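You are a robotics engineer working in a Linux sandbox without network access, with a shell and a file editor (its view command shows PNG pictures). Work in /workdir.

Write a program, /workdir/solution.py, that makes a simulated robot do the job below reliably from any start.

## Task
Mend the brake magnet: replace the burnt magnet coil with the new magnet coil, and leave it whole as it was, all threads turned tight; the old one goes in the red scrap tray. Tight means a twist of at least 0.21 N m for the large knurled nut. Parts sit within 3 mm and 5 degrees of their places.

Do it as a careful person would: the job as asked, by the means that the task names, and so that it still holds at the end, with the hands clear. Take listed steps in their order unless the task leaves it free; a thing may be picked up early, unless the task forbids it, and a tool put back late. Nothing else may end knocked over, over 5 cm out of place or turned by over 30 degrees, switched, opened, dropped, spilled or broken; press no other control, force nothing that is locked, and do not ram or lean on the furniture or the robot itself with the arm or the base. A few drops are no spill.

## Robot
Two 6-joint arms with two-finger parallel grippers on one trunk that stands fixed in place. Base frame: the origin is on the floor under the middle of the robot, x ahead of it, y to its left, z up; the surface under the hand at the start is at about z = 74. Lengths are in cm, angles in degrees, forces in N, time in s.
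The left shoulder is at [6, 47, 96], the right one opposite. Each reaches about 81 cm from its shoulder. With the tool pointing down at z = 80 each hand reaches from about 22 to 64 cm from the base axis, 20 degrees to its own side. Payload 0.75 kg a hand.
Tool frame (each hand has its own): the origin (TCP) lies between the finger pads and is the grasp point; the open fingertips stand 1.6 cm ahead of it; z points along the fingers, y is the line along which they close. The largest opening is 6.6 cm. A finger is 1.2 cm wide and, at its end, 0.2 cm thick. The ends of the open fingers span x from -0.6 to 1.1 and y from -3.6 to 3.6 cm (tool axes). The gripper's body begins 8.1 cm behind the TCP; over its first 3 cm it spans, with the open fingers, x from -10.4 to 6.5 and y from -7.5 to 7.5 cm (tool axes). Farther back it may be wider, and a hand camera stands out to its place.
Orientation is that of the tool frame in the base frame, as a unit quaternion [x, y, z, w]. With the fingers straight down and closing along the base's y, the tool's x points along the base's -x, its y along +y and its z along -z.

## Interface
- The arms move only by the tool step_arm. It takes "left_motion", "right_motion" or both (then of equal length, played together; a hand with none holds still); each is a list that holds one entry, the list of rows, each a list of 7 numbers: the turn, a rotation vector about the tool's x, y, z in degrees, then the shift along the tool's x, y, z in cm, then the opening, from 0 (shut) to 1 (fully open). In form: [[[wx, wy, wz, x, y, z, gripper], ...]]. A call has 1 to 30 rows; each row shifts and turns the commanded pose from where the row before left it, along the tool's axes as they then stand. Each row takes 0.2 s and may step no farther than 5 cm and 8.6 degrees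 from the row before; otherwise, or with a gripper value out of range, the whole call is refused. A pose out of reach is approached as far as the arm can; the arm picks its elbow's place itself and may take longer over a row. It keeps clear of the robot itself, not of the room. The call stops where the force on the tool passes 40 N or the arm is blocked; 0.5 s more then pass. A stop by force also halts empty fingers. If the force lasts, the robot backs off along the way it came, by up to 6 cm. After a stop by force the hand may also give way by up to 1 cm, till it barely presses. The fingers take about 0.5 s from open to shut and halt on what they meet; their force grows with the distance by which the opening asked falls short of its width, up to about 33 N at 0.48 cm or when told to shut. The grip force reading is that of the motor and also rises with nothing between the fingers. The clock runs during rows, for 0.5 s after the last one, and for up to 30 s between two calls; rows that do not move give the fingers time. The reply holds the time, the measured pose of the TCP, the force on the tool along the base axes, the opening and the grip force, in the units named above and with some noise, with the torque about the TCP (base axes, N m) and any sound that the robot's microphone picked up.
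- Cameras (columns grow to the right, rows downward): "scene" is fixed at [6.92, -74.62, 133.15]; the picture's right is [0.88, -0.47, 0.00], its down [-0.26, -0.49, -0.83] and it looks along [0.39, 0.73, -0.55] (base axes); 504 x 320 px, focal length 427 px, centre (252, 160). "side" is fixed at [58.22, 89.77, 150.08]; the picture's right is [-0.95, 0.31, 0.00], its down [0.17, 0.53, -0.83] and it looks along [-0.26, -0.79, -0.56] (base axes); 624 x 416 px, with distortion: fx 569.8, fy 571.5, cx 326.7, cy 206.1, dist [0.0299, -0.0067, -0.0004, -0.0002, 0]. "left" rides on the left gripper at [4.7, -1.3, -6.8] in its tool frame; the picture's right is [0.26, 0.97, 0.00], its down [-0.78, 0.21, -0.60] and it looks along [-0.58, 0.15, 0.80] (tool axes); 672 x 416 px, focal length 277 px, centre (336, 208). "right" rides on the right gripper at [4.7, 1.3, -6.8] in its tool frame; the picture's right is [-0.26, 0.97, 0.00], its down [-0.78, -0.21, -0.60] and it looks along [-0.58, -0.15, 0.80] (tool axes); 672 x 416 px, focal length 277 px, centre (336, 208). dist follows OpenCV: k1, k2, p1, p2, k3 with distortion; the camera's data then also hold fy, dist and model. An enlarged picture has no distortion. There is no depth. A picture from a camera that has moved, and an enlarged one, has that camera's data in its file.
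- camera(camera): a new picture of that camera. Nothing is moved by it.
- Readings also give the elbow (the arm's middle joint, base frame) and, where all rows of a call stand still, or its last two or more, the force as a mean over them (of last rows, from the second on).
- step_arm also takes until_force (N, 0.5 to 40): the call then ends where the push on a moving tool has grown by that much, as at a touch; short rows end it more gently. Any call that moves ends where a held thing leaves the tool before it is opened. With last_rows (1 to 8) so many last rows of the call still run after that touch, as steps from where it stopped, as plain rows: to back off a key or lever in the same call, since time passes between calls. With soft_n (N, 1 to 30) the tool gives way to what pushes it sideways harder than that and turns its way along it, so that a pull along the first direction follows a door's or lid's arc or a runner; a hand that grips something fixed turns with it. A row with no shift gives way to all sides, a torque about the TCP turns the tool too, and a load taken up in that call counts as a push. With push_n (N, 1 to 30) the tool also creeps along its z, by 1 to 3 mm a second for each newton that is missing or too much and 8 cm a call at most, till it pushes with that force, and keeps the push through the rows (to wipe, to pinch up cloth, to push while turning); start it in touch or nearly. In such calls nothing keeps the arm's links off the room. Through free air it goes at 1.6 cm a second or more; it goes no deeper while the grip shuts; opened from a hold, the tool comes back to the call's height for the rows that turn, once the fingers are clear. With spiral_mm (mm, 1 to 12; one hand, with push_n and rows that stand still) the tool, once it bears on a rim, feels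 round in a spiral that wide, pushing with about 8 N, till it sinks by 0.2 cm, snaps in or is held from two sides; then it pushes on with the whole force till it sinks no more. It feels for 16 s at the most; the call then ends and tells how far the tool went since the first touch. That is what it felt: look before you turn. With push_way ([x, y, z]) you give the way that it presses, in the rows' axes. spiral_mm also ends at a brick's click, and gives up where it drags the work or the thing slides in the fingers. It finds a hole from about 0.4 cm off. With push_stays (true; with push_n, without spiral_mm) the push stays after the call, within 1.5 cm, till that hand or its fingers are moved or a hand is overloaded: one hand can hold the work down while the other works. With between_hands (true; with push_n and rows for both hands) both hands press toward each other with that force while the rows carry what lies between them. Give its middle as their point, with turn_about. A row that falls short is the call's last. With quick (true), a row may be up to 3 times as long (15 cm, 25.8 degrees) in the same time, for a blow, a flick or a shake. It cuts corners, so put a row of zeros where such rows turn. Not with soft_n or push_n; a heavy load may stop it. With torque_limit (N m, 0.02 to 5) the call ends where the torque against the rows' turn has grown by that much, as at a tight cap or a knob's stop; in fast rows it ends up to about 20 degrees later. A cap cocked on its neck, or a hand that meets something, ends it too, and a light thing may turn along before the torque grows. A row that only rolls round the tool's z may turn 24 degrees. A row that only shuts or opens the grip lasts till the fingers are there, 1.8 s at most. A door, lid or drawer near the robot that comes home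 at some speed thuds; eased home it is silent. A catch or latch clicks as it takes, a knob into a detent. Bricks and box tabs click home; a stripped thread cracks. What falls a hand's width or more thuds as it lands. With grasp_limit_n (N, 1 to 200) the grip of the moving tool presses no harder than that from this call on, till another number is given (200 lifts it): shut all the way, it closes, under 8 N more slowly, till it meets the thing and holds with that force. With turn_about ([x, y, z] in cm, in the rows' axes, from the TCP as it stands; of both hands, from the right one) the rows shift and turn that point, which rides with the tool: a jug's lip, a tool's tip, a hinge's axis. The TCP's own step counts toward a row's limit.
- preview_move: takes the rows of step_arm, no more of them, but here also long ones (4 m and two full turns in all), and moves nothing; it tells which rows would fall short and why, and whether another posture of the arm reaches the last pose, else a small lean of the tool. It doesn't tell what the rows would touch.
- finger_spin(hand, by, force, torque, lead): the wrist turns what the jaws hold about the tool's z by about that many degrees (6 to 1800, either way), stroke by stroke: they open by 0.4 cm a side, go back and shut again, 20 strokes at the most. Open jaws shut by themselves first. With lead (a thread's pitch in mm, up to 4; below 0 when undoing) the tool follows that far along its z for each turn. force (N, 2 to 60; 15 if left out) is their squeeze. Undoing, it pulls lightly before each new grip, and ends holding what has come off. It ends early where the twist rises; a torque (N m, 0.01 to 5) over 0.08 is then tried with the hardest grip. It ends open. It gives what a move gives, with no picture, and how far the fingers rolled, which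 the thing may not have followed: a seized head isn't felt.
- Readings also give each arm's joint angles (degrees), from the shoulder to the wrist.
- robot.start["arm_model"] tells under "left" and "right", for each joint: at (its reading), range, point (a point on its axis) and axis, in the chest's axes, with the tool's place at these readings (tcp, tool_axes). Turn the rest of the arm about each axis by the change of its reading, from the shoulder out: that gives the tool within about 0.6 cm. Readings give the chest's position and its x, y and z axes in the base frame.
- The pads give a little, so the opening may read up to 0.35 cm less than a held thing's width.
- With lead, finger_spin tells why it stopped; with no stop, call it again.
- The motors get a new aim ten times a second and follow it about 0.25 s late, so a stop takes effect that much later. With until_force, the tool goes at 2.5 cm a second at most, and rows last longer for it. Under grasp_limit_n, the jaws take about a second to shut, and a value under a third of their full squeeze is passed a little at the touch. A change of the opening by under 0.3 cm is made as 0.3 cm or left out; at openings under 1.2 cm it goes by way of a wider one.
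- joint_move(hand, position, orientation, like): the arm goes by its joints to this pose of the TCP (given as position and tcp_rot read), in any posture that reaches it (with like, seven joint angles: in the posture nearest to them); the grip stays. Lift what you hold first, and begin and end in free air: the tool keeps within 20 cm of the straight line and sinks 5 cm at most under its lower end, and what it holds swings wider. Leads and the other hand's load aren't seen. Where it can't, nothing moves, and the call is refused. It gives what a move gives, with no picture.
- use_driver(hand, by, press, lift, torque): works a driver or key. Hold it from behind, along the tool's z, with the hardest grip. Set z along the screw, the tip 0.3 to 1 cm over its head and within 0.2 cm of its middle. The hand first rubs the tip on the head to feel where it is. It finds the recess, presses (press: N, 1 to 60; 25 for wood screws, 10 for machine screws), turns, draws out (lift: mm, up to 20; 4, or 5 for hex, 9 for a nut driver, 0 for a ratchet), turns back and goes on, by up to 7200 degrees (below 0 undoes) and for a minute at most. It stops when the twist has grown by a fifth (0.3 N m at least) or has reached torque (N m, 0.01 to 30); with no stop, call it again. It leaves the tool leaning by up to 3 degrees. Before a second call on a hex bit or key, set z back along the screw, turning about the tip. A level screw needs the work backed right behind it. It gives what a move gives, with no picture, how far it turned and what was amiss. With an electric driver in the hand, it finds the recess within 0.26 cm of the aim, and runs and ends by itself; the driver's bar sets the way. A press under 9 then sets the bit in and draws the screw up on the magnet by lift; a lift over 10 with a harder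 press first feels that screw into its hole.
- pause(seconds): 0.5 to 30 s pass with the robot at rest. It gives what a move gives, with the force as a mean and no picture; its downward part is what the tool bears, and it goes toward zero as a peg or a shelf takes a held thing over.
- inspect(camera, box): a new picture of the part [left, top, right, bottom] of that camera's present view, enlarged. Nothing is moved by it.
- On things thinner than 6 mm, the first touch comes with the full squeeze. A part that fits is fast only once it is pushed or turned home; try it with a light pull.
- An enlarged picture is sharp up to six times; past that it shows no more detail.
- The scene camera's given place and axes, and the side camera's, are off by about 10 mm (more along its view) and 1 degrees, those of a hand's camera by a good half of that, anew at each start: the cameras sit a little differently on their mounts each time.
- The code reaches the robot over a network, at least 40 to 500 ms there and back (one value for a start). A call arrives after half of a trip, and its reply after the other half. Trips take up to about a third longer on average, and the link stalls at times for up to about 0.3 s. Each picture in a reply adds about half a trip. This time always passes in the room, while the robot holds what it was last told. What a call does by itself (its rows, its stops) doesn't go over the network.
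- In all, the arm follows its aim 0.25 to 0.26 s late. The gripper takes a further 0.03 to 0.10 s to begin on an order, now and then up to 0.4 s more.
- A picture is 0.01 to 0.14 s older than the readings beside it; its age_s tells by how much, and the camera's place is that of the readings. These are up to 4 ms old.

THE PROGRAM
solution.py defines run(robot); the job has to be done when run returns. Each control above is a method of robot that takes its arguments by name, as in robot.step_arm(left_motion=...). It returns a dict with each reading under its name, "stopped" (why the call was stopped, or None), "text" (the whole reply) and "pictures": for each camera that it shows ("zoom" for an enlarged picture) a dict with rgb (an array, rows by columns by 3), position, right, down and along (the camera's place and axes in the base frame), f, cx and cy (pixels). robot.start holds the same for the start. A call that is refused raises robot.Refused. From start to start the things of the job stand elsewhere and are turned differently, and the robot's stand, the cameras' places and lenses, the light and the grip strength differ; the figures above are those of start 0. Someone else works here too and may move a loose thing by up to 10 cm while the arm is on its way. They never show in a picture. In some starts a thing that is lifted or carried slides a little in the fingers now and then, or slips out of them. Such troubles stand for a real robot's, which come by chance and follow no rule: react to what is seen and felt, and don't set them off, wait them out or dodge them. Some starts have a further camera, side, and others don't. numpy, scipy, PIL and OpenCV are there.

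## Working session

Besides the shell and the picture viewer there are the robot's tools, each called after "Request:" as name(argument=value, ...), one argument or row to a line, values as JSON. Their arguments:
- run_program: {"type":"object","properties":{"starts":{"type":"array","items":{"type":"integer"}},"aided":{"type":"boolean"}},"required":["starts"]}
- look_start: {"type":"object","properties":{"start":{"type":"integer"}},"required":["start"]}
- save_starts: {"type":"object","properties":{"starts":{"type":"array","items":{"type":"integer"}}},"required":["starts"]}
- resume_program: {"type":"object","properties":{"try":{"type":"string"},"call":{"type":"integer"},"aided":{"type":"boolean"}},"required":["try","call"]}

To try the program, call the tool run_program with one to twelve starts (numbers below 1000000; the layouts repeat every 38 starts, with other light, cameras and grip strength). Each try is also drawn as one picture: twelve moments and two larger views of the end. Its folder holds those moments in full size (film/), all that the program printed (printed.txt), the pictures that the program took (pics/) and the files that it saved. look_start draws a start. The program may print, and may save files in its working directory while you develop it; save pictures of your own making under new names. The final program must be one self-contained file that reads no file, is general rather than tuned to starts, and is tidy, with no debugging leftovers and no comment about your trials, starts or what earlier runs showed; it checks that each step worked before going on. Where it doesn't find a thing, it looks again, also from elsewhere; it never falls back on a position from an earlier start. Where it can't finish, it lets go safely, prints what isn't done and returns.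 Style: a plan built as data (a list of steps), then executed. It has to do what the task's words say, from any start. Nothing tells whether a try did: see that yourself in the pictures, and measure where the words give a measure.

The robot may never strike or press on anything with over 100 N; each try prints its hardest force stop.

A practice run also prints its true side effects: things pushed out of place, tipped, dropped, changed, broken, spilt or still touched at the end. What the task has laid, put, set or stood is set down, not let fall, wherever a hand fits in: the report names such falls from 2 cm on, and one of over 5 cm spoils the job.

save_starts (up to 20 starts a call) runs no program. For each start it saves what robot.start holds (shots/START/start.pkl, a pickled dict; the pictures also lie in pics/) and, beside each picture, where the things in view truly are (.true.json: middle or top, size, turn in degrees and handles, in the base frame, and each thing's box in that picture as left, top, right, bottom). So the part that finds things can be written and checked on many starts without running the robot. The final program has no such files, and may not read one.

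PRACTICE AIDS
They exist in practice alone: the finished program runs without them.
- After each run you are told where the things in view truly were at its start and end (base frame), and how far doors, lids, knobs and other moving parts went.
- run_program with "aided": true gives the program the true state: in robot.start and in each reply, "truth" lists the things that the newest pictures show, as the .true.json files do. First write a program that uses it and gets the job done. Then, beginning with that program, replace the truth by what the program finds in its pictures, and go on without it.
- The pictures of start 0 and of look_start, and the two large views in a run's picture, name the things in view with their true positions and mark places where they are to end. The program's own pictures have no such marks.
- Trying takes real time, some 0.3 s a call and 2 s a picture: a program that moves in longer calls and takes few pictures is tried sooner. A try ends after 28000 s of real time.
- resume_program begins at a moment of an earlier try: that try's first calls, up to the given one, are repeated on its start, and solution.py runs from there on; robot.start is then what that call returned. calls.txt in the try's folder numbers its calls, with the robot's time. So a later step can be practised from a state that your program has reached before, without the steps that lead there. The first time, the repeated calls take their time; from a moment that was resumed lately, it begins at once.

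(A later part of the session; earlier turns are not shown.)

```bash
cd /workdir && cat src/a_base.py src/b_parts.py src/c_vision.py
```

```text
"""Mend the brake magnet: nut off, yoke plate off, coils swapped, plate and nut back on.

The arm's readings are a few degrees off, so every grasp and every fit is steered by the hand
camera: edge models of the parts are fitted to its pictures, which also calibrates the arm.
Lengths are in cm and angles in radians unless a name or a call says degrees.
"""
from contextlib import suppress
from dataclasses import dataclass, replace
from itertools import accumulate, compress, product

import cv2
import numpy as np
from numpy.linalg import inv, norm
from scipy import ndimage
from scipy.optimize import lsq_linear
from scipy.spatial.transform import Rotation

DEG = np.pi / 180
BENCH_Z = 74.0
FULL_OPENING = 6.6
TIP = 1.6  # the fingertips stand this far ahead of the TCP


class Trouble(Exception):
    """A step could not be done, or its check failed; it is worth another try."""


class Missing(Exception):
    """A thing could not be found from anywhere."""


# ---------------------------------------------------------------- geometry

def pose(position=(0, 0, 0), turn=(0, 0, 0)):
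    """A 4 x 4 pose from a position and a rotation vector or matrix."""
    m = np.eye(4)
    turn = np.array(turn, float)
    m[:3, :3] = turn if turn.ndim == 2 else cv2.Rodrigues(turn)[0]
    m[:3, 3] = position
    return m


def upright(x, y, z, yaw=0.0):
    return pose((x, y, z), (0, 0, yaw))


def spun(m, angle):
    return m @ pose(turn=(0, 0, angle))


def lifted(m, height):
    return pose((0, 0, height)) @ m


def axes_pose(position, columns):
    u, _, v = np.linalg.svd(np.array(columns, float).T)
    return pose(position, u @ v)


def moved(m, points):
    return np.asarray(points, float) @ m[:3, :3].T + m[:3, 3]


def turn_of(m):
    return Rotation.from_matrix(m[:3, :3]).as_rotvec()


def yaw_of(m):
    return np.arctan2(m[1, 0], m[0, 0])


def tilt_of(m):
    return np.arccos(np.clip(m[2, 2], -1, 1))


def wrap(angle):
    return (angle + np.pi) % (2 * np.pi) - np.pi


def heading(angle):
    return np.array([np.cos(angle), np.sin(angle)])


def tool_pose(position, yaw, lean=0.0):
    """Fingers down, closing across the heading yaw, and leaning out along it."""
    return upright(*position, yaw) @ pose(turn=(0, np.pi - lean, 0))


def half_leaning(tool):
    """The tool turned about halfway toward pointing straight down."""
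    return pose(tool[:3, 3], pose(turn=np.cross(tool[:3, 2], (0, 0, -0.55)))[:3, :3] @ tool[:3, :3])


# ---------------------------------------------------------------- shapes of the parts

class Box:
    def __init__(self, x, y, z):
        self.low, self.high = np.array([x, y, z], float).T

    def outline(self, eye):
        for k in range(3):
            for i in (self.low, self.high):
                for j in (self.low, self.high):
                    a = np.roll([self.low[k], i[(k + 1) % 3], j[(k + 2) % 3]], k)
                    yield line(a, a + np.eye(3)[k] * (self.high - self.low))

    def span(self, start, way):
        """Where rays enter and leave the body."""
        a, b = (self.low + 0.02 - start) / way, (self.high - 0.02 - start) / way
        return np.minimum(a, b).max(1), np.maximum(a, b).min(1)


class Cylinder:
    def __init__(self, radius, z, x=0.0):
        self.radius, self.z, self.centre = radius, z, np.array([x, 0.0])

    def outline(self, eye):
        for z in self.z:
            yield circle(self.centre, self.radius, z)
        away = eye[:2] - self.centre
        if norm(away) > self.radius:
            for side in (-1, 1):
                angle = np.arctan2(away[1], away[0]) + side * np.arccos(self.radius / norm(away))
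                foot = self.centre + self.radius * heading(angle)
                yield line([*foot, self.z[0]], [*foot, self.z[1]])

    def span(self, start, way):
        off = start[:, :2] - self.centre
        a, b = (way[:, :2] ** 2).sum(1), (off * way[:, :2]).sum(1)
        root = np.sqrt(b * b - a * ((off ** 2).sum(1) - (self.radius - 0.02) ** 2))
        ends = (np.add(self.z, (0.02, -0.02))[:, None] - start[:, 2]) / way[:, 2]
        return np.maximum((-b - root) / a, ends.min(0)), np.minimum((root - b) / a, ends.max(0))


class Marks:
    """Edges that hide nothing, such as the rim of a bore."""

    def __init__(self, *curves):
        self.curves = curves

    def outline(self, eye):
        return self.curves

    def span(self, start, way):
        return np.ones(len(start)), np.zeros(len(start))


def line(a, b, spacing=0.2):
    """Points along an edge, each with the edge's direction."""
    a, way = np.array(a, float), np.subtract(b, a)
    count = max(1, round(norm(way) / spacing))
    points = a + np.outer(np.arange(count) + 0.5, way / count)
    return np.c_[points, np.tile(way / norm(way), (count, 1))]


def circle(centre, radius, z):
    count = int(20 + 16 * radius)
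    c, s = heading(np.arange(count) * 2 * np.pi / count)
    return np.c_[centre[0] + radius * c, centre[1] + radius * s, z + 0 * c, -s, c, 0 * c]


def rim(radius, z, x=0.0):
    return Marks(circle((x, 0), radius, z))


def finger_edges(opening):
    """The outlines of both fingertips in the tool frame."""
    edges = (((-0.17, 0.01, 1.45), (-1.19, 0.30, -1.4)), ((0.90, 0.29, 1.38), (1.34, 1.25, -0.8)),
             ((0.0, 0.0, TIP), (0.73, 0.0, TIP)))
    return [Marks(*(line(*(np.add(ends, (0, opening / 2, 0)) * (1, side, 1)), spacing=0.1)
                    for ends in edges for side in (-1, 1)))]


def both_sides(points, opening=0.0):
    return np.array([np.add(points, (0, opening / 2, 0)) * (1, side, 1) for side in (-1, 1)])


# Points round one side of the hand, in the tool frame; those of a finger count y from its pad.
FINGER_IN_VIEW = [(-0.2, -0.08, 1.7), (0.95, -0.08, 1.7), (0.95, 0.3, 1.7), (1.6, 1.6, -1.4),
                  (2.4, 3.2, -3.0), (2.4, 0.4, -3.0), (-2.3, 0.5, -4.4), (0.0, 9.0, -3.0)]
FINGER = [(-0.15, 0.2, TIP), (0.9, 0.2, TIP), (-0.7, 0.9, 0.1), (1.2, 0.9, 0.1), (-1.2, 1.6, -1.4), (1.5, 1.6, -1.4),
          (-2.3, 3.2, -3.5), (2.4, 3.2, -3.0), (-2.3, 0.5, -3.5), (2.4, 0.5, -3.0)]
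PALM = [(5.5, 1.5, -6.3), (6.5, 1.5, -8.1), (3, 7.5, -8.1), (-3.5, 7.5, -8.1), (0, 2, -7), (-7, 2.5, -10),
        (-10.4, 2.5, -8.3), (-12, 2.5, -11), (4, 4, -14), (-4, 4, -14), (4, 4, -21), (-4, 4, -21)]


# ---------------------------------------------------------------- the things of the job

@dataclass(frozen=True)
class Pinch:
    """A way to grip a part: a point of it, the point of the tool that is brought there, and the width."""
    point: tuple
    pad: tuple
    width: float
    by_ends: bool = False

    @property
    def opening(self):
        return min(self.width + 1.7, FULL_OPENING)

    def hold(self, yaw, lean):
        """The part's pose in the tool frame."""
        across = pose(self.point, (np.pi / 2 * self.by_ends, 0, 0))
        return pose(self.pad) @ inv(across @ tool_pose((0, 0, 0), yaw, lean))


@dataclass(frozen=True, eq=False)
class Part:
    """Its origin lies at its underside, on the stud's axis; x points to the dowel pin."""
    name: str
    shapes: list
    middle: tuple
    size: float  # the radius of the patch that it makes from above
    rings: tuple  # (radius, height, colour) of circles on its surface
    round: bool = False
    two_sided: bool = False  # the same either way up
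    rests: tuple = (0,)  # tilts in degrees at which it can lie on a level top
    seat: float = 0.0  # its height on the frame
    weight: float = 0.0  # N
    pinches: tuple = ()  # the first is the one for work at the frame
    play: tuple = (0,)  # degrees by which the hand may be turned from the frame's x when it sits there
    most_lean: float = 24 * DEG  # of the hand that draws it along the stud

    def points(self, at):
        """Points along its edges."""
        return moved(at, np.vstack([edge for shape in self.shapes for edge in shape.outline(np.zeros(3))])[:, :3])

    def resting(self, tilt):
        """Its pose on a level top, with its middle over the top's origin; the tilt is in degrees."""
        tilted = pose(turn=(0, tilt * DEG, 0))
        return pose((-moved(tilted, self.middle)[0], 0, -self.points(tilted)[:, 2].min())) @ tilted


# Colours are the mean and the spread of log(R/G), log(B/G) and log(G), counted from those of the bench.
BARE = ((0, 0, 0), (0.11, 0.08, 0.6))
IRON = ((0.09, -0.13, -0.1), (0.08, 0.06, 0.5))
STEEL = ((0.25, -0.26, 0.05), (0.12, 0.12, 0.45))
BRASS = ((0.46, -1.1, 0.1), (0.2, 0.35, 0.7))
RED = ((1.03, -0.27, -0.3), (0.3, 0.25, 0.7))
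WHITE = ((0.23, -0.28, 0.7), (0.18, 0.18, 0.35))
COPPER = ((0.85, -0.75, -0.4), (0.3, 0.3, 0.7))
SCORCHED = ((0.36, -0.34, -0.6), (0.16, 0.16, 0.5))
CHARRED = ((0.31, -0.23, -1.1), (0.1, 0.1, 0.5))

ANY_TURN = tuple(range(0, 360, 15))
STUD_TOP, PITCH, TRAY_FLOOR = 9.5, 0.15, 0.4

FRAME = Part("magnet frame",
             [Box((-5.5, 5.5), (-6.47, 6.47), (0, 2.2)), Box((3.45, 4.85), (-2.25, 2.25), (2.2, 7.35)),
              Cylinder(0.9, (2.2, 7.05)), Cylinder(0.5, (7.38, 9.42))],
             middle=(0, 0, 2.2), size=5.6, rings=((3.2, 2.2, IRON),))
TRAY = Part("scrap tray", [Box((-6.2, 6.2), (-7.2, 7.2), (0, 0.06)), Box((-6.5, 6.5), (-7.5, 7.5), (2.94, 3))],
            middle=(0, 0, 1.5), size=6.8, rings=((4.2, 3, RED),))
NUT = Part("knurled nut",
           [Cylinder(1.07, (0.03, 0.88)), Cylinder(1.57, (0.88, 2.01)), rim(0.53, 0.045), rim(0.53, 2.01)],
           middle=(0, 0, 1.3), size=1.6, rings=((1.25, 2.01, BRASS), (1.57, 1.44, BRASS), (1.3, 0.88, BRASS)),
           round=True, rests=(0, 59, 90, 180), seat=8.41, weight=0.8, play=ANY_TURN, most_lean=5 * DEG,
           pinches=(Pinch((0, 0, 2.1), (0, 0, 0), 3.05), Pinch((0, 0, 1.44), (0.3, 0, 0.8), 3.05),
                    Pinch((0, 0, 1.44), (0.5, 0, 1.25), 3.05), Pinch((0, 0, 1.0), (0.3, 0, 1.0), 1.95, by_ends=True)))
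PLATE = Part("yoke plate", [Box((-2.2, 5.31), (-2, 2), (0, 1.03)), rim(0.57, 1.03), rim(0.38, 1.03, x=4.11)],
             middle=(1.55, 0, 0.515), size=2.8, rings=((1.5, 1.03, STEEL),), seat=7.38, weight=2.4,
             pinches=(Pinch((0.8, 0, 0.28), (0.6, 0, TIP), 3.95), Pinch((2.6, 0, 0.45), (0.4, 0, TIP), 3.95)))
NEW_COIL = Part("new coil", [Cylinder(2.59, (0, 0.3)), Cylinder(2.42, (0.3, 4.72)), Cylinder(2.59, (4.72, 5.02)),
                             rim(1.01, 0), rim(1.01, 5.02)],
                middle=(0, 0, 2.51), size=2.9,
                rings=((2, 5.02, WHITE), (2, 0, WHITE), (2.42, 1.2, COPPER), (2.42, 3.8, COPPER)),
                round=True, two_sided=True, rests=(0, 90), seat=2.2, weight=5.0, play=(-25, 0, 25, 155, 180, 205),
                most_lean=35 * DEG,
                pinches=(Pinch((0, 0, 4.3), (0, 0, 0), 5.0), Pinch((0, 0, 2.51), (0.3, 0, 2.0), 4.95, by_ends=True)))
BURNT_COIL = replace(NEW_COIL, name="burnt coil",
                     rings=((2, 5.02, SCORCHED), (2, 0, SCORCHED), (2.42, 1.2, CHARRED), (2.42, 3.8, CHARRED)))


# ---------------------------------------------------------------- fitting shapes to a picture

class Picture:
    """A pinhole picture. Poses of things are given in its camera's frame."""

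    def __init__(self, data):
        self.rgb, self.f = np.asarray(data["rgb"]), data["f"]
        self.centre = np.array([data["cx"], data["cy"]]) - 0.5
        self.size = np.array(self.rgb.shape[1::-1])
        self.camera = axes_pose(data["position"], [data[k] for k in ("right", "down", "along")])
        self.covered = np.zeros(self.rgb.shape[:2], np.uint8)
        self.log = cv2.GaussianBlur(np.log(self.rgb.astype(np.float32) + 25), (0, 0), 0.9)
        self.edge_maps = {}

    def project(self, points):
        return points[..., :2] / np.maximum(points[..., 2:], 0.3) * self.f + self.centre

    def shows(self, pixels, margin=4):
        inside = ((pixels > margin) & (pixels < self.size - 1 - margin)).all(-1)
        column, row = np.clip(pixels, 0, self.size - 1).astype(int).T
        return inside & (self.covered[row, column] == 0)

    def cover(self, points):
        hull = cv2.convexHull(self.project(points).round().astype(np.int32))
        cv2.fillConvexPoly(self.covered, hull, 1)

    def colours(self, pixels):
        """log(R/G), log(B/G) and log(G) at some pixels."""
        column, row = np.clip(pixels + 0.5, 0, self.size - 1).astype(int).T
        return np.log(np.exp(self.log[row, column]) - 20) @ np.array([[1, 0, 0], [-1, -1, 1], [0, 1, 0]])

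    def edge_map(self, blur):
        """For eight directions, how surely an edge that faces that way passes each pixel."""
        if not self.edge_maps:
            gx, gy = (weighted(cv2.Sobel(self.log, -1, i, 1 - i, scale=1 / 8)) for i in (1, 0))
            xx, xy, yy = (cv2.blur((a * b).sum(2), (3, 3)) for a, b in ((gx, gx), (gx, gy), (gy, gy)))
            maps = []
            for c, s in heading(np.arange(8) * np.pi / 8).T.tolist():
                across = np.sqrt(np.maximum(c * c * xx + 2 * c * s * xy + s * s * yy, 0))
                along = np.sqrt(np.maximum(xx + yy - across ** 2, 0))
                excess = np.maximum(across - 2 * along, 0)
                maps.append(excess / (excess + 0.012))
            self.edge_maps[0] = np.array(maps)
        if blur not in self.edge_maps:
            self.edge_maps[blur] = np.array([cv2.GaussianBlur(m, (0, 0), blur) for m in self.edge_maps[0]])
        return self.edge_maps[blur]

    def nearest_edges(self, pixels, normals, reach):
        """Offset along each normal to the nearest clear edge, and how clear that edge is."""
        steps = np.arange(-reach - 1, reach + 2)
        profile = 0
        for shift in range(-2, 3):
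            start = pixels + shift * normals[:, ::-1] * (-1, 1)
            grid = (start[:, None] + steps[:, None] * normals[:, None]).astype(np.float32)
            profile = profile + cv2.remap(self.log, grid, None, cv2.INTER_LINEAR,
                                          borderMode=cv2.BORDER_REPLICATE) / 5
        slope = norm(weighted((profile[:, 2:] - profile[:, :-2]) / 2), axis=2)
        before, at, after = slope[:, :-2], slope[:, 1:-1], slope[:, 2:]
        steps = steps[2:-2]
        merit = ((at >= before) & (at > after)) * np.minimum(at, 0.05) * np.exp(-1.4 * (steps / reach) ** 2)
        best = np.arange(len(pixels)), merit.argmax(1)
        fine = (before - after)[best] / np.minimum(2 * (before - 2 * at + after)[best], -1e-9)
        clarity = (merit[best] > 0) * np.clip((at[best] - 0.007) / 0.02, 0, 1)
        return steps[best[1]] + np.clip(fine, -0.5, 0.5), clarity


def weighted(gradient):
    """Colour steps count for more than steps in brightness, which shadows make too."""
    return gradient - 0.42 * gradient.mean(-1, keepdims=True)


def visible_edges(picture, place, bodies, others=()):
    """Edge points in view: (points, pixels, normals).

    bodies are (shapes, pose) in the frame that place takes to the camera's; others are
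    (shapes, pose) in the camera's frame and only hide things.
    """
    edges = []
    for shapes, at in bodies:
        eye = inv(place @ at)[:3, 3]
        own = np.vstack([curve for shape in shapes for curve in shape.outline(eye)])
        edges.append(np.c_[moved(at, own[:, :3]), own[:, 3:] @ at[:3, :3].T])
    points, ways = np.hsplit(np.vstack(edges), 2)
    seen = moved(place, points)
    pixels = picture.project(seen)
    along = picture.project(moved(place, points + 0.01 * ways)) - pixels
    length = norm(along, axis=1)
    keep = (seen[:, 2] > 1) & picture.shows(pixels) & (length * seen[:, 2] > 0.003 * picture.f)
    with np.errstate(all="ignore"):
        for shapes, at in [(shapes, place @ at) for shapes, at in bodies] + list(others):
            start = moved(inv(at), seen)
            for shape in shapes:
                enter, leave = shape.span(start, inv(at)[:3, 3] - start)
                keep &= ~((enter < leave) & (leave > 0) & (enter < 1))
    return points[keep], pixels[keep], along[keep, ::-1] * (-1, 1) / length[keep, None]


class Fit:
    """Fits the pose place(x) of some bodies to a picture, x being normal with a given spread."""

    def __init__(self, picture, place, covariance, bodies, others=()):
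        self.picture, self.place, self.bodies, self.others = picture, place, bodies, others
        self.root = np.linalg.cholesky(covariance)
        self.count = len(covariance)
        self.x, self.covariance = np.zeros(self.count), covariance
        self.match, self.points = 0.0, 0  # the share of the edges that were found, and how many were sought

    def linearise(self, z):
        points, pixels, normals = visible_edges(self.picture, self.place(self.root @ z), self.bodies, self.others)
        nudged = [self.picture.project(moved(self.place(self.root @ (z + step)), points))
                  for step in 1e-3 * np.eye(self.count)]
        return pixels, normals, np.stack([(p - pixels) / 1e-3 for p in nudged], -1)

    def guesses(self):
        """Rough fits, the best first, from an annealed random search: (score, z)."""
        pixels, normals, motion = self.linearise(np.zeros(self.count))
        self.points = len(pixels)
        if len(pixels) < 20:
            return []
        pixels, normals, motion = (a[::len(pixels) // 150 + 1] for a in (pixels, normals, motion))
        facing = np.round(np.arctan2(normals[:, 1], normals[:, 0]) * 8 / np.pi).astype(int) % 8
        flat = motion.reshape(-1, self.count)
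        random = np.random.default_rng(0)
        z = random.normal(size=(3000, self.count))
        for blur in (5, 5, 2.5, 2.5, 1, 1):
            at = np.clip(pixels + (z @ flat.T).reshape(len(z), -1, 2) + 0.5, 0, self.picture.size - 1).astype(int)
            score = self.picture.edge_map(blur)[facing, at[..., 1], at[..., 0]].mean(1) - 0.002 * (z * z).sum(1)
            order = np.argsort(-score)[:30]
            best = list(zip(score[order], z[order]))
            spread = np.linalg.cholesky(inv(flat.T @ flat / len(pixels) / blur ** 2 + 4 * np.eye(self.count)))
            steps = 0.6 * random.normal(size=(900, self.count)) @ spread.T
            z = np.vstack([z[order], np.repeat(z[order], 30, 0) + steps])
        return best

    def refine(self, z):
        for reach in (6, 4, 3, 3):
            pixels, normals, motion = self.linearise(z)
            if len(pixels) < 20:
                return
            slope = np.einsum("nc,nck->nk", normals, motion)
            offset, clarity = self.picture.nearest_edges(pixels, normals, reach)
            step = np.zeros(self.count)
            for width in np.geomspace(reach / 2, 0.8, 5):
                weight = clarity / (1 + ((slope @ step - offset) / width) ** 2) ** 2 / 2
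                information = slope.T @ (weight[:, None] * slope) + np.eye(self.count)
                step = np.linalg.solve(information, slope.T @ (weight * offset) - z)
            z = z + step
        match = np.mean(clarity * (abs(slope @ step - offset) < 0.9)) - 0.003 * max(0, z @ z - 20)
        if match > self.match:
            self.x, self.match, self.points = self.root @ z, match, len(pixels)
            self.covariance = self.root @ inv(information) @ self.root.T

    def solve(self):
        for _, z in self.guesses()[:30:15] + [(0, np.zeros(self.count))]:
            self.refine(z)
        return self
```

```bash
cd /workdir && cat src/d_arm.py
```

```text
# ---------------------------------------------------------------- one arm with its camera

JOINTS = [0, 1, 3, 4, 5, 6]  # the third reading is not a joint of this arm
OFFSET_SPREAD = np.array([0.8, 0.7, 1.0, 2.5, 2.5, 2.5]) * DEG  # of true joint angles about the readings
LEAST_ELBOW = 35 * DEG  # a straighter arm follows badly, and reads its friction as a great force
WRIST = (0, 0, -20)  # in the tool frame
STRAIGHT = Rotation.from_euler("y", np.pi / 2)  # the tool in the forearm's frame, with the wrist at rest
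EASY_REACH = 57.5  # from the shoulder to the wrist
EASY_BURDEN, MOST_BURDEN = 1150, 1180  # N cm that the shoulder lifts with ease, and at all
MOST_TWIST = 155 * DEG
BARRED = 100  # the effort that stands for a pose that can't be taken
STILL = (0,) * 6
TRAVEL_Z = BENCH_Z + 17  # with the TCP this high, whatever it holds passes over the magnet


class Lead:
    """A Kalman filter that learns how far the command must lead the soft joints.

    Its state is the drift of the command (turn, shift), each joint's sag and each joint's friction.
    """
    DRIFT = np.r_[[0.5 * DEG] * 3, [0.3] * 3]
    GIVE = 0.0022 * DEG  # of a joint, for each N cm of load

    def __init__(self):
        self.state = np.r_[[0] * 6, 0, -0.7, -0.1, 0, 0, 0, 0.15, 0.85, 0.33, 0.12, 0.18, 0.1] * DEG
        spread = np.r_[0.1, 0.4, 0.3, 0.2, 0.2, 0.2, 0.1, 0.2, 0.1, 0.1, 0.1, 0.1] * DEG
        self.covariance = np.diag(np.r_[self.DRIFT, spread] ** 2)

    def predict(self, chain, way, weight):
        """The lead at a posture that the joints reach going the given ways."""
        tool, axes, pivots = chain
        self.spread = inv(np.c_[axes, np.cross(axes, (40, 0, 90) - pivots)].T)
        self.terms, self.way = np.c_[self.spread, np.eye(6), np.diag(way)], way
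        return self.terms @ self.state + self.GIVE * weight * np.cross(axes, tool[:3, 3] - pivots)[:, 2]

    def correct(self, miss):
        """Learns from how far the joints fell short with the lead last predicted."""
        self.covariance += np.diag(np.r_[0.1 * self.DRIFT, [0.04 * DEG] * 6, [0] * 6] ** 2)
        noise = self.spread @ np.diag(0.3 * self.DRIFT) ** 2 @ self.spread.T
        noise += np.diag(np.where(self.way == 0, 10 * DEG, 0.14 * DEG) ** 2)
        gain = self.covariance @ self.terms.T @ inv(self.terms @ self.covariance @ self.terms.T + noise)
        self.state += gain @ np.clip(miss, -2.5 * DEG, 2.5 * DEG)
        self.covariance -= gain @ self.terms @ self.covariance

    def restart(self):
        self.state[:6] = 0
        self.covariance[:6, :6] += np.diag(self.DRIFT ** 2)


class Arm:
    def __init__(self, robot, name, both):
        self.robot, self.name, self.both = robot, name, both
        start, model = robot.start, robot.start["arm_model"][name]
        chest = axes_pose(start["chest position"], start["chest axes"])
        self.zero = np.array(model["at"])[JOINTS] * DEG
        self.pivots = moved(chest, np.array(model["point"])[JOINTS])
        axes = np.array(model["axis"])[JOINTS] @ chest[:3, :3].T
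        self.axes = axes / norm(axes, axis=1, keepdims=True)
        self.screws = np.array([np.r_[np.c_[np.cross(np.eye(3), axis), np.cross(pivot, axis)], np.zeros((1, 4))]
                                for axis, pivot in zip(self.axes, self.pivots)])
        self.zero_tool = chest @ axes_pose(model["tcp"], model["tool_axes"])
        self.shoulder = self.pivots[1]
        self.upper, self.fore = norm(np.diff(self.pivots[[1, 2, 4]], axis=0), axis=1)
        self.side = np.sign(self.shoulder[1])
        self.offsets, self.offsets_covariance = np.zeros(6), np.diag(OFFSET_SPREAD ** 2)
        self.lead = Lead()
        self.grip = 1.0
        self.held = self.pinch = self.hold = None  # a part, how it is gripped, and its pose in the tool frame
        self.bench_colour = None
        self.read(start)
        self.command = self.forward(self.joints)
        self.first_picture = Picture(start["pictures"][name])
        self.mount = self.find_mount(self.first_picture)  # the camera in the tool frame

    # ------------------------------------------------------------ kinematics

    def links(self, joints):
        """How far each link has moved from where the arm's model has it."""
        angles = (joints - self.zero)[:, None, None]
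        turns = np.eye(4) + np.sin(angles) * self.screws + (1 - np.cos(angles)) * (self.screws @ self.screws)
        return list(accumulate(turns, np.matmul))

    def forward(self, joints):
        return self.links(joints)[-1] @ self.zero_tool

    def chain(self, joints):
        """The tool's pose, and the joints' axes and pivots."""
        links = np.array(self.links(joints))
        axes, pivots = (np.einsum("nij,nj->ni", links[:, :3, :3], own) for own in (self.axes, self.pivots))
        return links[-1] @ self.zero_tool, axes, pivots + links[:, :3, 3]

    def shortfall(self, goal, joints, lever, point=(0, 0, 0)):
        """The way left to a goal and its Jacobian, a turn counting as a shift at the end of a lever."""
        m, axes, pivots = self.chain(joints)
        return (np.r_[lever * turn_of(goal @ inv(m)), moved(goal, point) - moved(m, point)],
                np.c_[lever * axes, np.cross(axes, moved(m, point) - pivots)].T)

    def inverse(self, goal, joints):
        """The readings at which the tool is truly at the goal; where a joint gives out, it leans to get there."""
        least = np.full(6, -np.inf)
        least[1:3] = (joints[1], LEAST_ELBOW - 10 * DEG) if self.stalled else (-np.inf, LEAST_ELBOW)
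        for _ in range(60):
            error, jacobian = self.shortfall(goal, joints + self.offsets, 4, self.point)
            step = lsq_linear(np.r_[jacobian, 0.2 * np.eye(6)], np.r_[error, STILL], (least - joints, np.inf), "bvls").x
            joints = joints + step * min(1, 0.3 / (abs(step).max() + 1e-12))
            if abs(step).max() < 1e-5:
                break
        return joints

    def posture(self, tools):
        """The wrist's distance from the shoulder at some tool poses, and the angles that lead to the hand.

        These are the forearm's bearing and slope, and the wrist's roll, bend and twist.
        """
        reach = tools[..., :3, 3] + tools[..., :3, :3] @ WRIST - self.shoulder
        (x, y, z), stretch = reach.T, norm(reach, axis=-1)
        slope = np.arccos(np.minimum((self.fore ** 2 + stretch ** 2 - self.upper ** 2) / (2 * self.fore * stretch), 1))
        forearm = np.stack([np.arctan2(y, x), slope - np.arcsin(z / stretch)], -1)
        wrist = Rotation.from_euler("ZY", forearm).inv() * Rotation.from_matrix(tools[..., :3, :3]) * STRAIGHT.inv()
        return stretch, np.concatenate([forearm, wrist.as_euler("XYX")], -1)

    def burden(self, tools, weight):
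        """The moment that the shoulder bears at some tool poses, from the arm and a weight in the hand."""
        hand, wrist = (norm(tools[..., :2, :] @ (*point, 1) - self.shoulder[:2], axis=-1)
                       for point in ((0, 0, 0), WRIST))
        elbow = wrist - self.fore * np.cos(self.posture(tools)[1][..., 1])
        return 8.7 * (elbow + wrist) + (3.1 + weight) * hand

    def strain(self, tools, rise, weight):
        """How ill some tool poses suit the arm, which has to lift a weight from them too."""
        stretch, angles = self.posture(tools)
        roll, bend, twist = abs(angles.T[2:])
        stretch = np.maximum(stretch, self.posture(lifted(tools, rise))[0])
        lean = np.arccos(np.clip(-tools[:, 2, 2], -1, 1))
        barred = (roll > 75 * DEG) | (bend < 25 * DEG) | (bend > 120 * DEG) | (twist > MOST_TWIST)
        return (1.5 * np.maximum(stretch - EASY_REACH, 0) ** 2 + (lean / (12 * DEG)) ** 1.5 + twist / (60 * DEG)
                + (np.maximum(self.burden(tools, weight) - EASY_BURDEN, 0) / 12) ** 2 + BARRED * barred)

    def bearing(self, place):
        x, y = place[:2] - self.shoulder[:2]
        return np.arctan2(y, x)

    @property
    def twist(self):
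        """How far the hand is rolled from facing away from the shoulder."""
        return self.posture(self.tool)[1][-1]

    def read(self, reply):
        """Takes the joint readings, which are rounded, and betters them by the tool's pose."""
        measured = pose(reply[self.name + "_position"], Rotation.from_quat(reply[self.name + "_tcp_rot"]).as_matrix())
        joints = np.array(reply[self.name + "_joint angles"])[JOINTS] * DEG
        error, jacobian = self.shortfall(measured, joints, 10)
        self.joints = joints + np.linalg.solve(jacobian.T @ jacobian + 10 * np.eye(6), jacobian.T @ error)
        self.opening = reply[self.name + "_gripper_width"]
        self.pull = -reply[self.name + "_force"][2]
        self.torque = -measured[:3, 2] @ reply[self.name + "_ft_torque"]  # against tightening

    @property
    def tool(self):
        """Where the tool truly is, as far as the pictures have told."""
        return self.forward(self.joints + self.offsets)

    @property
    def point(self):
        """The point of the tool that is steered: the underside of what it holds, else between the pads."""
        return self.hold[:3, 3] if self.held else (0, 0, 1)

    @property
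    def loaded(self):
        """Whether what it took is still between the fingers."""
        return bool(self.held) and self.opening > self.pinch.width / 2

    @property
    def stalled(self):
        """Whether it holds a load so far out that the shoulder can't rise."""
        return bool(self.held) and self.burden(self.tool, self.held.weight) > MOST_BURDEN

    def grips(self, pinch):
        return self.grip == 0 and abs(self.opening - pinch.width) < 0.6

    # ------------------------------------------------------------ motion

    def play(self, rows, **options):
        """Runs rows at the present grip; tells whether a torque limit ended them. Any other stop is a trouble."""
        rows = [[*map(float, row), self.grip] for row in rows]
        for first in range(0, len(rows), 30):
            reply = self.robot.step_arm(**{self.name + "_motion": [rows[first:first + 30]]}, **options)
            self.read(reply)
            if reply["stopped"]:
                for arm in self.both:
                    arm.restart(reply)
                if "torque grew" in reply["stopped"]:
                    return True
                raise Trouble(reply["stopped"].split(";")[0])
        if "out of reach" in reply["text"]:
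            self.restart(reply)
        return False

    def restart(self, reply):
        """A stop makes the measured pose the commanded one."""
        self.read(reply)
        self.command = self.forward(self.joints)
        self.lead.restart()

    def go(self, *goals, pace=2.5, learn=True, press=0.0):
        """Moves straight through true poses, bearing down by press; learn tells that nothing is touched."""
        rows, wanted, weight = [], self.joints, (self.held.weight if self.held else 0) - press
        for goal in goals:
            before, wanted = wanted, self.inverse(goal, wanted)
            way = np.sign(wanted - before) * (abs(wanted - before) > 0.03 * DEG)
            ordered = wanted + self.lead.predict(self.chain(wanted), way, weight)
            step, self.command = inv(self.command) @ self.forward(ordered), self.forward(ordered)
            turn, shift = turn_of(step), step[:3, 3]
            straightening = min(before[2], 60 * DEG) - wanted[2]
            count = int(max(norm(shift) / pace, norm(turn) / (8 * DEG), straightening / (4 * DEG))) + 1
            rows += [np.r_[turn / DEG, moved(pose(turn=-turn * k / count), shift)] / count for k in range(count)]
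        self.play(rows + [STILL])
        if learn:
            self.lead.correct(wanted - self.joints)

    def settle(self, goal, within, slack=0.1, tries=6):
        """Corrects until the tool is near its goal, with some more slack in height; returns the miss."""
        best = self.forward(self.inverse(goal, self.joints) + self.offsets)
        for _ in range(tries):
            miss = moved(self.tool, self.point) - moved(best, self.point)
            askew = norm(turn_of(best @ inv(self.tool))) > 0.5 * DEG + within / 10
            if norm(miss[:2]) < within and abs(miss[2]) < within + slack and not askew:
                break
            self.go(goal)
        return moved(self.tool, self.point) - moved(goal, self.point)

    def draw_in(self):
        """Frees a stalled shoulder: the elbow raises the load and the wrist swings it inward."""
        self.go(lifted(self.tool, max(0, TRAVEL_Z - 1 - self.tool[2, 3])), pace=1.5, learn=False)
        inward = (EASY_BURDEN - self.burden(self.tool, self.held.weight)) / 7 * heading(self.bearing(self.tool[:, 3]))
        self.go(pose((*inward, 1)) @ self.tool, pace=1.5, learn=False)

    def beside(self, tool):
        """The tool moved aside, on the nearer hand, to see past what it holds."""
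        return min((lifted(tool @ pose((0, aside, 0)), 2) for aside in (-6, 6)),
                   key=lambda m: norm(m[:3, 3] - self.shoulder))

    def travel(self, goal):
        """Up, across and down, turning the hand the way round that its wrist allows."""
        if self.stalled:
            self.draw_in()
        start = self.tool
        up, over = (lifted(m, max(0, TRAVEL_Z - m[2, 3])) for m in (start, goal))
        angles = self.posture(np.array([up, over]))[1].mean(0)
        turn = Rotation.from_euler("ZY", angles[:2]) * Rotation.from_euler("XYX", angles[2:]) * STRAIGHT
        middle = pose((up[:3, 3] + over[:3, 3]) / 2, turn.as_matrix())
        way = [middle, over, goal] if goal[2, 3] < TRAVEL_Z else [middle, goal]
        self.grip = 0.0 if self.held else 1.0
        self.go(*([up] + way if start[2, 3] < TRAVEL_Z else way), pace=3.5)

    def set_opening(self, width):
        self.grip = min(1.0, width / FULL_OPENING)
        self.play([STILL] * 2)

    def roll(self, angle, opening, rise=0.0, pace=23 * DEG, **options):
        """Sets the opening, backs off by rise and turns the tool about its own axis; a positive angle tightens."""
        rows = [STILL] * 2 * (self.grip != opening / FULL_OPENING) + [(0, 0, 0, 0, 0, -rise)] * (rise > 0)
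        self.grip, self.command = opening / FULL_OPENING, self.command @ pose((0, 0, -rise), (0, 0, angle))
        count = int(abs(angle) / pace) + 1
        return self.play(rows + [(0, 0, angle / count / DEG, 0, 0, 0)] * count, **options)

    # ------------------------------------------------------------ sight

    def find_mount(self, picture):
        """Finds how the camera sits on the hand from the outlines of the fingers."""
        fingers = [(finger_edges(self.opening), np.eye(4))]
        spread = np.diag(np.r_[[0.45] * 3, [0.5 * DEG] * 3] ** 2)
        given = inv(self.tool) @ picture.camera
        fits = [Fit(picture, lambda x, ahead=ahead: inv(given @ pose(x[:3] + (0, 0, ahead), x[3:])),
                    spread, fingers).solve() for ahead in np.linspace(-2.4, 2.4, 9)]
        best = max(fits, key=lambda fit: fit.match)
        return inv(best.place(best.x))

    def doubt_offsets(self):
        self.offsets_covariance = self.offsets_covariance + np.diag(OFFSET_SPREAD ** 2) / 2

    def look(self, around=None):
        """A picture from the hand; enlarged on the given points of the base frame, if any."""
        if around is None:
            data = self.robot.camera(camera=self.name)["pictures"][self.name]
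        else:
            size = self.first_picture.size
            pixels = self.first_picture.project(moved(inv(self.tool @ self.mount), around))
            low, high = np.clip([pixels.min(0) - 15, pixels.max(0) + 15], 0, size)
            half = np.clip(((high - low) / size).max(), 0.4, 1) * size / 2
            middle = np.clip((low + high) / 2, half, size - half)
            box = np.r_[middle - half, middle + half].round().astype(int).tolist()
            data = self.robot.inspect(camera=self.name, box=box)["pictures"]["zoom"]
        picture = Picture(data)
        for finger in both_sides(FINGER_IN_VIEW, self.opening):
            picture.cover(moved(inv(self.mount), finger))
        return View(self, picture)
```

```bash
cd /workdir && cat src/e_view.py src/f_scene.py
```

```text
# ---------------------------------------------------------------- finding things on the bench

CELL = 0.5
GRID = np.stack(np.mgrid[8:80:CELL, -60:60:CELL], -1)
LEVELS = np.arange(0, 30, CELL)
SURE, LIKELY = 0.55, 0.4  # shares of a part's edges that must be found: anywhere, or where it is expected
ENOUGH_POINTS = 60  # along its edges, to tell whether a part is where it is expected


def mean_around(values, inner, outer):
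    """For each cell of a map, the mean over a ring round it."""
    distance = np.hypot(*np.mgrid[-12:12.1:CELL, -12:12.1:CELL])
    ring = (distance >= inner) & (distance < outer)
    return cv2.filter2D(values.astype(float), -1, ring / max(ring.sum(), 1))


class View:
    """A hand camera's picture, with the arm's posture at the time."""

    def __init__(self, arm, picture):
        self.arm, self.picture, self.joints = arm, picture, arm.joints
        self.hiding = [(arm.held.shapes, inv(arm.mount) @ arm.hold)] if arm.held else []
        if arm.bench_colour is None:
            pixels, shown = self.level(0)
            colours = picture.colours(pixels[shown & (abs(GRID - (40, 0)) < (14, 45)).all(-1).ravel()])
            blueness = colours[:, 1] - colours[:, 0]
            arm.bench_colour = np.median(colours[blueness > np.percentile(blueness, 90) - 0.15], 0)

    def camera(self, change=0):
        return self.arm.forward(self.joints + self.arm.offsets + change) @ self.arm.mount

    def along(self, point, z, change=0):
        """Where the line of sight to a point is at the height z, were the arm's offsets changed."""
        camera = self.camera(change)
        way = camera[:3, :3] @ moved(inv(self.camera()), point)
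        return camera[:3, 3] + way * (z - camera[2, 3]) / way[2]

    def level(self, height):
        """The pixels of the grid's cells at a height over the bench, and which of them are in view."""
        cells = GRID.reshape(-1, 2)
        points = moved(inv(self.camera()), np.c_[cells, np.full(len(cells), BENCH_Z + height)])
        pixels = self.picture.project(points)
        return pixels, self.picture.shows(pixels) & (points[:, 2] > 1)

    def likeness(self, pixels, colour):
        off = (self.picture.colours(pixels) - self.arm.bench_colour - colour[0]) / colour[1]
        return np.exp(-(off ** 2).sum(1) / 2)

    def from_above(self, colour, height=0.0):
        """A map of where a colour shows, were it at that height."""
        pixels, shown = self.level(height)
        return (shown * self.likeness(pixels, colour)).reshape(GRID.shape[:2])

    def leads(self, part, lift, weight=1.0):
        """Points where the part's top, or a patch of its side's colour, seems to show: (score, point)."""
        (_, top, top_colour), (*_, side_colour) = part.rings[0], part.rings[-1]
        found = []
        for colour, height, bore in ((top_colour, top, 0.3 * part.round), (side_colour, part.middle[2], 0)):
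            likeness = self.from_above(colour, lift + height)
            hole, face, around = (mean_around(likeness, *np.multiply(ring, part.size))
                                  for ring in ((0, bore), (1.4 * bore, 0.85), (1.15, 1.55)))
            score = face * (1 - 0.9 * hole) * (1 - 0.7 * around) * weight
            peaks = (score == ndimage.maximum_filter(score, int(3 * part.size / CELL))) & (score > 0.08)
            found += [(s, self.along((*place, BENCH_Z + lift + height), BENCH_Z + lift + part.middle[2]))
                      for s, place in zip(score[peaks], GRID[peaks])]
        return [(score, point) for score, point in found
                if not any(better > score and norm(point - other) < part.size for better, other in found)]

    def fit_placed(self, stack, near, spread, loose=False, others=(), tied=False):
        """Fits parts that stand on each other near a pose, and the arm's offsets with them.

        stack lists (part, height). spread is that of the place and of the yaw, and with loose that of the
        height and the tilt too. A tied pose was read from about here, so it follows the offsets.
        """
        def where(x):
            centre = self.along(middle, middle[2] + x[8], x[:6] * tied) + (x[6], x[7], 0)
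            return pose(centre, x[9:]) @ pose(-middle) @ near

        top, lift = stack[-1]
        middle = moved(near, np.add(top.middle, (0, 0, lift)))
        (shift, turn), (rise, tilt) = spread, spread if loose else (0.04, 0.05 * DEG)
        covariance = np.diag(np.r_[[0.06 * DEG] * 3, [0.15 * DEG] * 3, shift, shift, rise, tilt, tilt, turn] ** 2)
        covariance[:6, :6] += self.arm.offsets_covariance
        others = self.hiding + [(part.shapes, inv(self.camera()) @ at) for part, at in others]
        fit = Fit(self.picture, lambda x: inv(self.camera(x[:6])) @ where(x), covariance,
                  [(part.shapes, pose((0, 0, height))) for part, height in stack], others).solve()
        fit.pose, fit.loose = where(fit.x * np.r_[[1] * 8, [loose] * 3, 1]), loose
        return fit

    def fit_near(self, part, near, pivot, spread):
        """Fits a part near a pose in the camera's frame; spread is along and about the axes of the pivot."""
        fit = Fit(self.picture, lambda x: pivot @ pose(x[:3], x[3:]) @ inv(pivot) @ near,
                  np.diag(np.square(spread)), [(part.shapes, np.eye(4))]).solve()
        fit.pose = fit.place(fit.x)
        return self.judged(fit, part)

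    def judged(self, fit, part, strict=False):
        """Gives a fit its merit: the share of edges found, if enough are in view and the colours agree."""
        place = fit.place(fit.x)
        hiding = [(shapes, place @ at) for shapes, at in fit.bodies] + list(fit.others)
        coloured = []
        for colour in {ring[2] for ring in part.rings}:
            rings = [rim(radius, z) for radius, z, own in part.rings if own == colour]
            pixels = visible_edges(self.picture, place, [(rings, np.eye(4))], hiding)[1]
            if len(pixels) > 12:
                coloured.append(np.percentile(self.likeness(pixels, colour), 70) > 0.12)
        enough, agree = (45 * part.size, all) if strict else (ENOUGH_POINTS, any)
        fit.merit = fit.match * min(1, fit.points / enough) * agree(coloured or [True])
        return fit

    def search(self, stack, point, anyhow, others=()):
        """The best fit of a stack of parts in line with a point: standing on the bench, or lying anyhow."""
        (base, _), (top, lift) = stack[0], stack[-1]
        fits = []
        for height, tilt in product((0, 1.5, 7.5), base.rests) if anyhow else [(0, 0)]:
            for yaw in range(0, 1 if base.round and tilt % 180 == 0 else 360, 30):
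                near = upright(0, 0, BENCH_Z + height, yaw * DEG) @ base.resting(tilt)
                middle = moved(near, np.add(top.middle, (0, 0, lift)))
                near = pose(self.along(point, middle[2]) - middle) @ near
                spread = 0.6 + 0.2 * top.size, 10 * DEG
                fit = self.fit_placed(stack, near, spread, height > 0, others, tied=True)
                fits.append(self.judged(fit, base, strict=True))
        return max(fits, key=lambda fit: (fit.merit - 0.06 * fit.loose - 0.5) * fit.points)

    def adopt(self, fit):
        """Takes over the arm's offsets from a fit of placed parts; returns their pose."""
        self.arm.offsets, self.arm.offsets_covariance = self.arm.offsets + fit.x[:6], fit.covariance[:6, :6]
        return fit.pose


def relief(things):
    """A map of the heights over the bench of some things, given as (part, pose)."""
    above = np.c_[GRID.reshape(-1, 2), np.full(GRID.size // 2, BENCH_Z + 30)]
    heights = np.zeros(len(above))
    for part, at in things:
        start = moved(inv(at), above)
        way = np.tile(np.array([1e-4, 2e-4, -1]) @ at[:3, :3], (len(start), 1))
        for shape in part.shapes:
            with np.errstate(all="ignore"):
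                enter, leave = shape.span(start, way)
            top = np.where(enter < leave, 30 - enter, 0)
            if part is TRAY:
                top[(abs(start[:, :2]) < shape.high[:2] - 0.8).all(1)] = TRAY_FLOOR
            heights = np.maximum(heights, top)
    return heights.reshape(GRID.shape[:2])


def bare_top(views):
    """A map of where the bench's top shows."""
    bare = np.max([view.from_above(BARE) for view in views], 0) > 0.3
    patches, _ = ndimage.label(ndimage.binary_opening(ndimage.binary_closing(bare), iterations=2))
    sizes = np.bincount(patches.ravel())
    return (patches > 0) & (sizes[patches] > sizes[1:].max(initial=0) / 5)


class Bench:
    """What room there is on the bench, from views that show its bare top."""

    def __init__(self, views, known):
        bare = bare_top(views)
        top = np.zeros(bare.shape, np.uint8)
        cv2.fillConvexPoly(top, cv2.convexHull(cv2.findNonZero(bare.astype(np.uint8))), 1)
        self.inset = ndimage.distance_transform_edt(np.pad(top, 1), CELL)[1:-1, 1:-1]
        bare |= ndimage.distance_transform_edt(relief(known) == 0, CELL) < 2.5
        # Whatever else hides the top is taken to rise steeply from its outline.
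        depth = ndimage.distance_transform_edt(~bare, CELL)
        self.clutter = (2 + 2.7 * depth) * (~bare & (self.inset > 2))
        self.chart(known)

    def chart(self, known):
        """Maps the heights, and the distance from anything in the space over the bench."""
        self.heights = np.maximum(self.clutter, relief(known))
        self.gaps = ndimage.distance_transform_edt(LEVELS >= self.heights[..., None], CELL)

    def cramp(self, tools, opening):
        """How much the open hand lacks of a fair gap to things, at some tool poses."""
        lack = 0
        for points, least, fair in ((both_sides(FINGER, opening), 0.1, 1.5), (both_sides(PALM), 1.2, 4)):
            points = points.reshape(-1, 3) @ tools[:, :3, :3].transpose(0, 2, 1) + tools[:, None, :3, 3]
            cells = ((points - (*GRID[0, 0], BENCH_Z)) / CELL).T
            gap = ndimage.map_coordinates(self.gaps, cells, order=1, mode="nearest").min(0)
            over = (CELL * cells[2] - ndimage.map_coordinates(self.heights, cells[:2], order=0, mode="nearest")).min(0)
            lack = lack + 3 * np.maximum(fair - gap, 0) + (over < least) * (20 + 20 * np.minimum(least - over, 3))
        return lack

    def free_spot(self, arms, near):
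        """A roomy place on the bench within reach of some arms."""
        gap = (self.gaps - 0.4 * LEVELS)[..., LEVELS <= 10].min(-1)
        score = np.minimum(gap, 9) + np.minimum(gap, 4) + 0.4 * np.minimum(self.inset, 9)
        score -= 0.05 * norm(GRID - near, axis=-1)
        for arm in arms:
            distance = norm(GRID - arm.shoulder[:2], axis=-1)
            score -= np.interp(distance, (0, 30, 56, 65, 165), (30, 0, 0, 3.6, 540))
        usable = (gap > 3.5) & (self.inset > 5.5) & (norm(GRID, axis=-1) > 26)
        if not usable.any():
            raise Trouble("there is no free place on the bench")
        return upright(*GRID[usable][score[usable].argmax()], BENCH_Z)


# ---------------------------------------------------------------- what is where

BENCH = "bench"
LOOKOUTS = [(27, 34, 106, 0, 0), (32, 9, 108, 0, 3), (33, 20, 107, -80, 0), (38, 22, 107, 0, 8), (42, 2, 108, 0, 0),
            (36, 40, 106, 0, 5), (32, 30, 106, 45, 0)]  # the left hand's x, y, z, yaw and lean
FARTHEST = 70  # from a shoulder to a thing that can be worked on


class Scene:
    """Keeps track of the things, by looking with the hands."""

    def __init__(self, robot):
        self.arms = []
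        self.arms += [Arm(robot, name, self.arms) for name in ("left", "right")]
        self.arms.sort(key=lambda arm: arm.side * arm.tool[1, 3])
        self.active = self.bench = None
        self.seated = {part: part.seat for part in (BURNT_COIL, PLATE, NUT)}  # heights on the stud, from below
        self.at = {}  # poses of the other things
        self.strays = {}  # parts that don't stand on the bench, and whether their height is uncertain

    def base_of(self, part):
        return FRAME if part in self.seated else part

    def stack(self, base):
        return [(base, 0.0)] + (list(self.seated.items()) if base is FRAME else [])

    def pose_of(self, part):
        return lifted(self.at[FRAME], self.seated[part]) if part in self.seated else self.at[part]

    def known(self, *without):
        return [(part, lifted(at, height)) for base, at in self.at.items() for part, height in self.stack(base)
                if part not in without]

    def in_front(self, thing):
        """The things that may hide some of a thing."""
        return [] if thing is FRAME else self.known(thing, TRAY)

    def forget(self, part):
        for table in (self.seated, self.at, self.strays):
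            table.pop(part, None)

    def lookout(self, arm, index):
        x, y, z, yaw, lean = LOOKOUTS[index]
        return tool_pose((x, y * arm.side, z), yaw * arm.side * DEG, lean * DEG)

    def use(self, arm):
        """Clears the other arm out of the way."""
        if self.active not in (None, arm):
            self.withdraw()
        self.active = arm

    def withdraw(self):
        rest = self.lookout(self.active, 0)
        if norm(self.active.tool[:3, 3] - rest[:3, 3]) > 4:
            self.active.travel(rest)

    def confirm(self, view, thing, spread, tied=False):
        """Refines a thing's pose; tells whether it is where it is expected, or None where too little of it shows."""
        fit = view.fit_placed(self.stack(thing), self.at[thing], spread, self.strays.get(thing, False),
                              self.in_front(thing), tied)
        if view.judged(fit, thing).merit > LIKELY:
            self.at[thing] = view.adopt(fit)
            return True
        return None if fit.points < ENOUGH_POINTS else False

    def spot(self, view, thing, point, anyhow=False):
        """Tells whether the view shows a thing in line with a point, and notes how it lies."""
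        fit = view.search(self.stack(thing), point, anyhow, self.in_front(thing))
        twins = [at for part, at in self.known(thing) if part.shapes is thing.shapes]
        if fit.merit < SURE or any(norm(moved(at - fit.pose, thing.middle)) < 3 for at in twins):
            return False
        self.forget(thing)
        self.at[thing] = view.adopt(fit)
        if fit.loose or tilt_of(fit.pose) > DEG:
            on_frame = inv(self.at[FRAME]) @ fit.pose
            askew = max(tilt_of(on_frame), 0 if thing.round else abs(yaw_of(on_frame)))
            if norm(on_frame[:2, 3]) < 0.45 and askew < 8 * DEG:
                self.forget(thing)
                self.seated[thing] = np.clip(on_frame[2, 3], thing.seat, STUD_TOP)
            else:
                self.strays[thing] = fit.loose
        return True

    def leads(self, views, thing, weight):
        """The likeliest points for a thing in some views: (view, point)."""
        weight = weight * np.any([norm(GRID - arm.shoulder[:2], axis=-1) < FARTHEST for arm in self.arms], 0)
        leads = [(score, view, point) for view in views for score, point in view.leads(*self.stack(thing)[-1], weight)]
        return [lead[1:] for lead in sorted(leads, key=lambda lead: -lead[0])[:3]]

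    def spot_in(self, views, thing, weight):
        return any(self.spot(view, thing, point) for view, point in self.leads(views, thing, weight))

    def vantages(self, near):
        """Where to look from: three sides of a place, then all over the bench."""
        arm = self.active
        for turn in (0, 100 * DEG, -100 * DEG):
            yaw = arm.bearing(near) + turn
            yield arm, tool_pose((*(near - 4 * heading(yaw)), BENCH_Z + 21), yaw)
        for arm in sorted(self.arms, key=lambda other: other is not arm):
            for index in range(len(LOOKOUTS)):
                yield arm, self.lookout(arm, index)

    def find(self, thing, near):
        """Looks for a thing from one place after another, and closely at whatever might be it."""
        top = self.stack(thing)[-1][0]
        weight = np.interp(norm(GRID - near, axis=-1), (10, 30), (1, 0.5))
        if self.bench:
            weight[self.bench.clutter > 0] *= 0.3
        for arm, tool in self.vantages(near):
            self.use(arm)
            arm.travel(tool)
            points = [point for _, point in self.leads([arm.look()], thing, weight)]
            if FRAME in self.at and thing is not TRAY:
                points.insert(1, moved(self.at[FRAME], np.add(top.middle, (0, 0, top.seat))))
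            for point in points:
                view = arm.look(point + (thing.size + 2) * np.r_[np.eye(3), -np.eye(3)])
                if self.spot(view, thing, point, anyhow=bool(thing.pinches)):
                    return
        raise Missing(f"the {thing.name} is nowhere to be seen")

    def survey(self):
        """Looks over the bench with both hands, calibrating them on the things of the job."""
        def amid_bare_top(thing):
            return np.clip(4 * mean_around(bare_top(views), thing.size + 1.5, thing.size + 4.5) - 0.6, 0, 1)

        views = []
        for indices, arm in product(([0], [1, 2]), self.arms):
            self.use(arm)
            for index in indices:
                arm.travel(self.lookout(arm, index))
                views.append(arm.look())
        near = self.active.tool[:2, 3]
        if self.spot_in(views, FRAME, amid_bare_top(FRAME)):
            near = self.at[FRAME][:2, 3]
            for view in views:
                self.spot_in([view], FRAME, norm(GRID - near, axis=-1) < 10)
        self.use(min(self.arms, key=lambda arm: norm(arm.shoulder[:2] - near)))
        for thing in (FRAME, TRAY, NEW_COIL):
            if thing is FRAME or not self.spot_in(views, thing, amid_bare_top(thing)):
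                self.find(thing, near)
            for view in views[::-1]:
                self.confirm(view, thing, (0.7, 3 * DEG))
        self.bench = Bench(views, self.known())

    def approach(self, arm, thing, tool):
        """Backs off from a tool pose at a thing and looks; tells whether it is still there, else finds it anew."""
        self.use(arm)
        backed_off = half_leaning(tool) @ pose((1.5, 0, min(-4, tool[2, 3] - BENCH_Z - 15)))
        arm.travel(arm.beside(tool) if arm.held and thing is FRAME else backed_off)
        view = arm.look()
        self.check_hold(view)
        if self.confirm(view, thing, (1.0, 3 * DEG)):
            return True
        arm.doubt_offsets()
        self.find(thing, self.at[thing][:2, 3])
        return False

    def sight(self, arm, thing, again=False):
        """A close look at a thing under the hand, and at what the hand holds; looking again only refines."""
        around = [thing.points(self.at[thing])] + ([arm.held.points(arm.tool @ arm.hold)] if arm.held else [])
        view = arm.look(np.vstack(around))
        self.check_hold(view)
        if self.confirm(view, thing, (0.15, DEG) if again else (0.2, 1.5 * DEG), tied=again) is False:
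            raise Trouble(f"the {thing.name} is not where it was")
        return view

    def check_hold(self, view):
        """Measures how the held part sits in the fingers, in which it may have slid or swung."""
        arm, part = view.arm, view.arm.held
        if not part:
            return
        self.check_grip(arm)
        pad = pose(arm.pinch.pad)
        pivot, spread = inv(arm.mount) @ pad, np.array([0.2, 0.05, 0.2, 0.6 * DEG, 2.5 * DEG, 0.6 * DEG])
        fits = [view.fit_near(part, pivot @ pose(turn=(0, swing * DEG, 0)) @ inv(pad) @ arm.hold, pivot, slack * spread)
                for slack, swing in ((1, 0), (3, 0), (3, -20), (3, 20), (3, -40), (3, 40))]
        fit = max(fits, key=lambda fit: fit.merit + 0.07 * (fit is fits[0]))
        if fit.merit < LIKELY:
            raise Trouble(f"the {part.name} sits badly in the fingers")
        arm.hold, view.hiding = arm.mount @ fit.pose, [(part.shapes, fit.pose)]

    def look_at_hold(self, arm):
        """Measures the hold afresh, as far as the picture allows."""
        with suppress(Trouble):
            self.check_hold(arm.look(arm.held.points(arm.tool @ arm.hold)))
        self.check_grip(arm)

    def check_grip(self, arm):
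        if not arm.loaded:
            raise Trouble(f"the {arm.held.name} is not in the fingers")

    def check_seat(self, arm, part):
        view = self.sight(arm, FRAME)
        near = inv(view.camera()) @ self.pose_of(part)
        fit = view.fit_near(part, near, near, [0.08, 0.08, 0.4, 3 * DEG, 3 * DEG, 2 * DEG])
        if fit.merit < LIKELY or norm(fit.x[:3]) > 0.3 or norm(fit.x[3:]) > 5 * DEG:
            raise Trouble(f"the {part.name} does not sit right")
```

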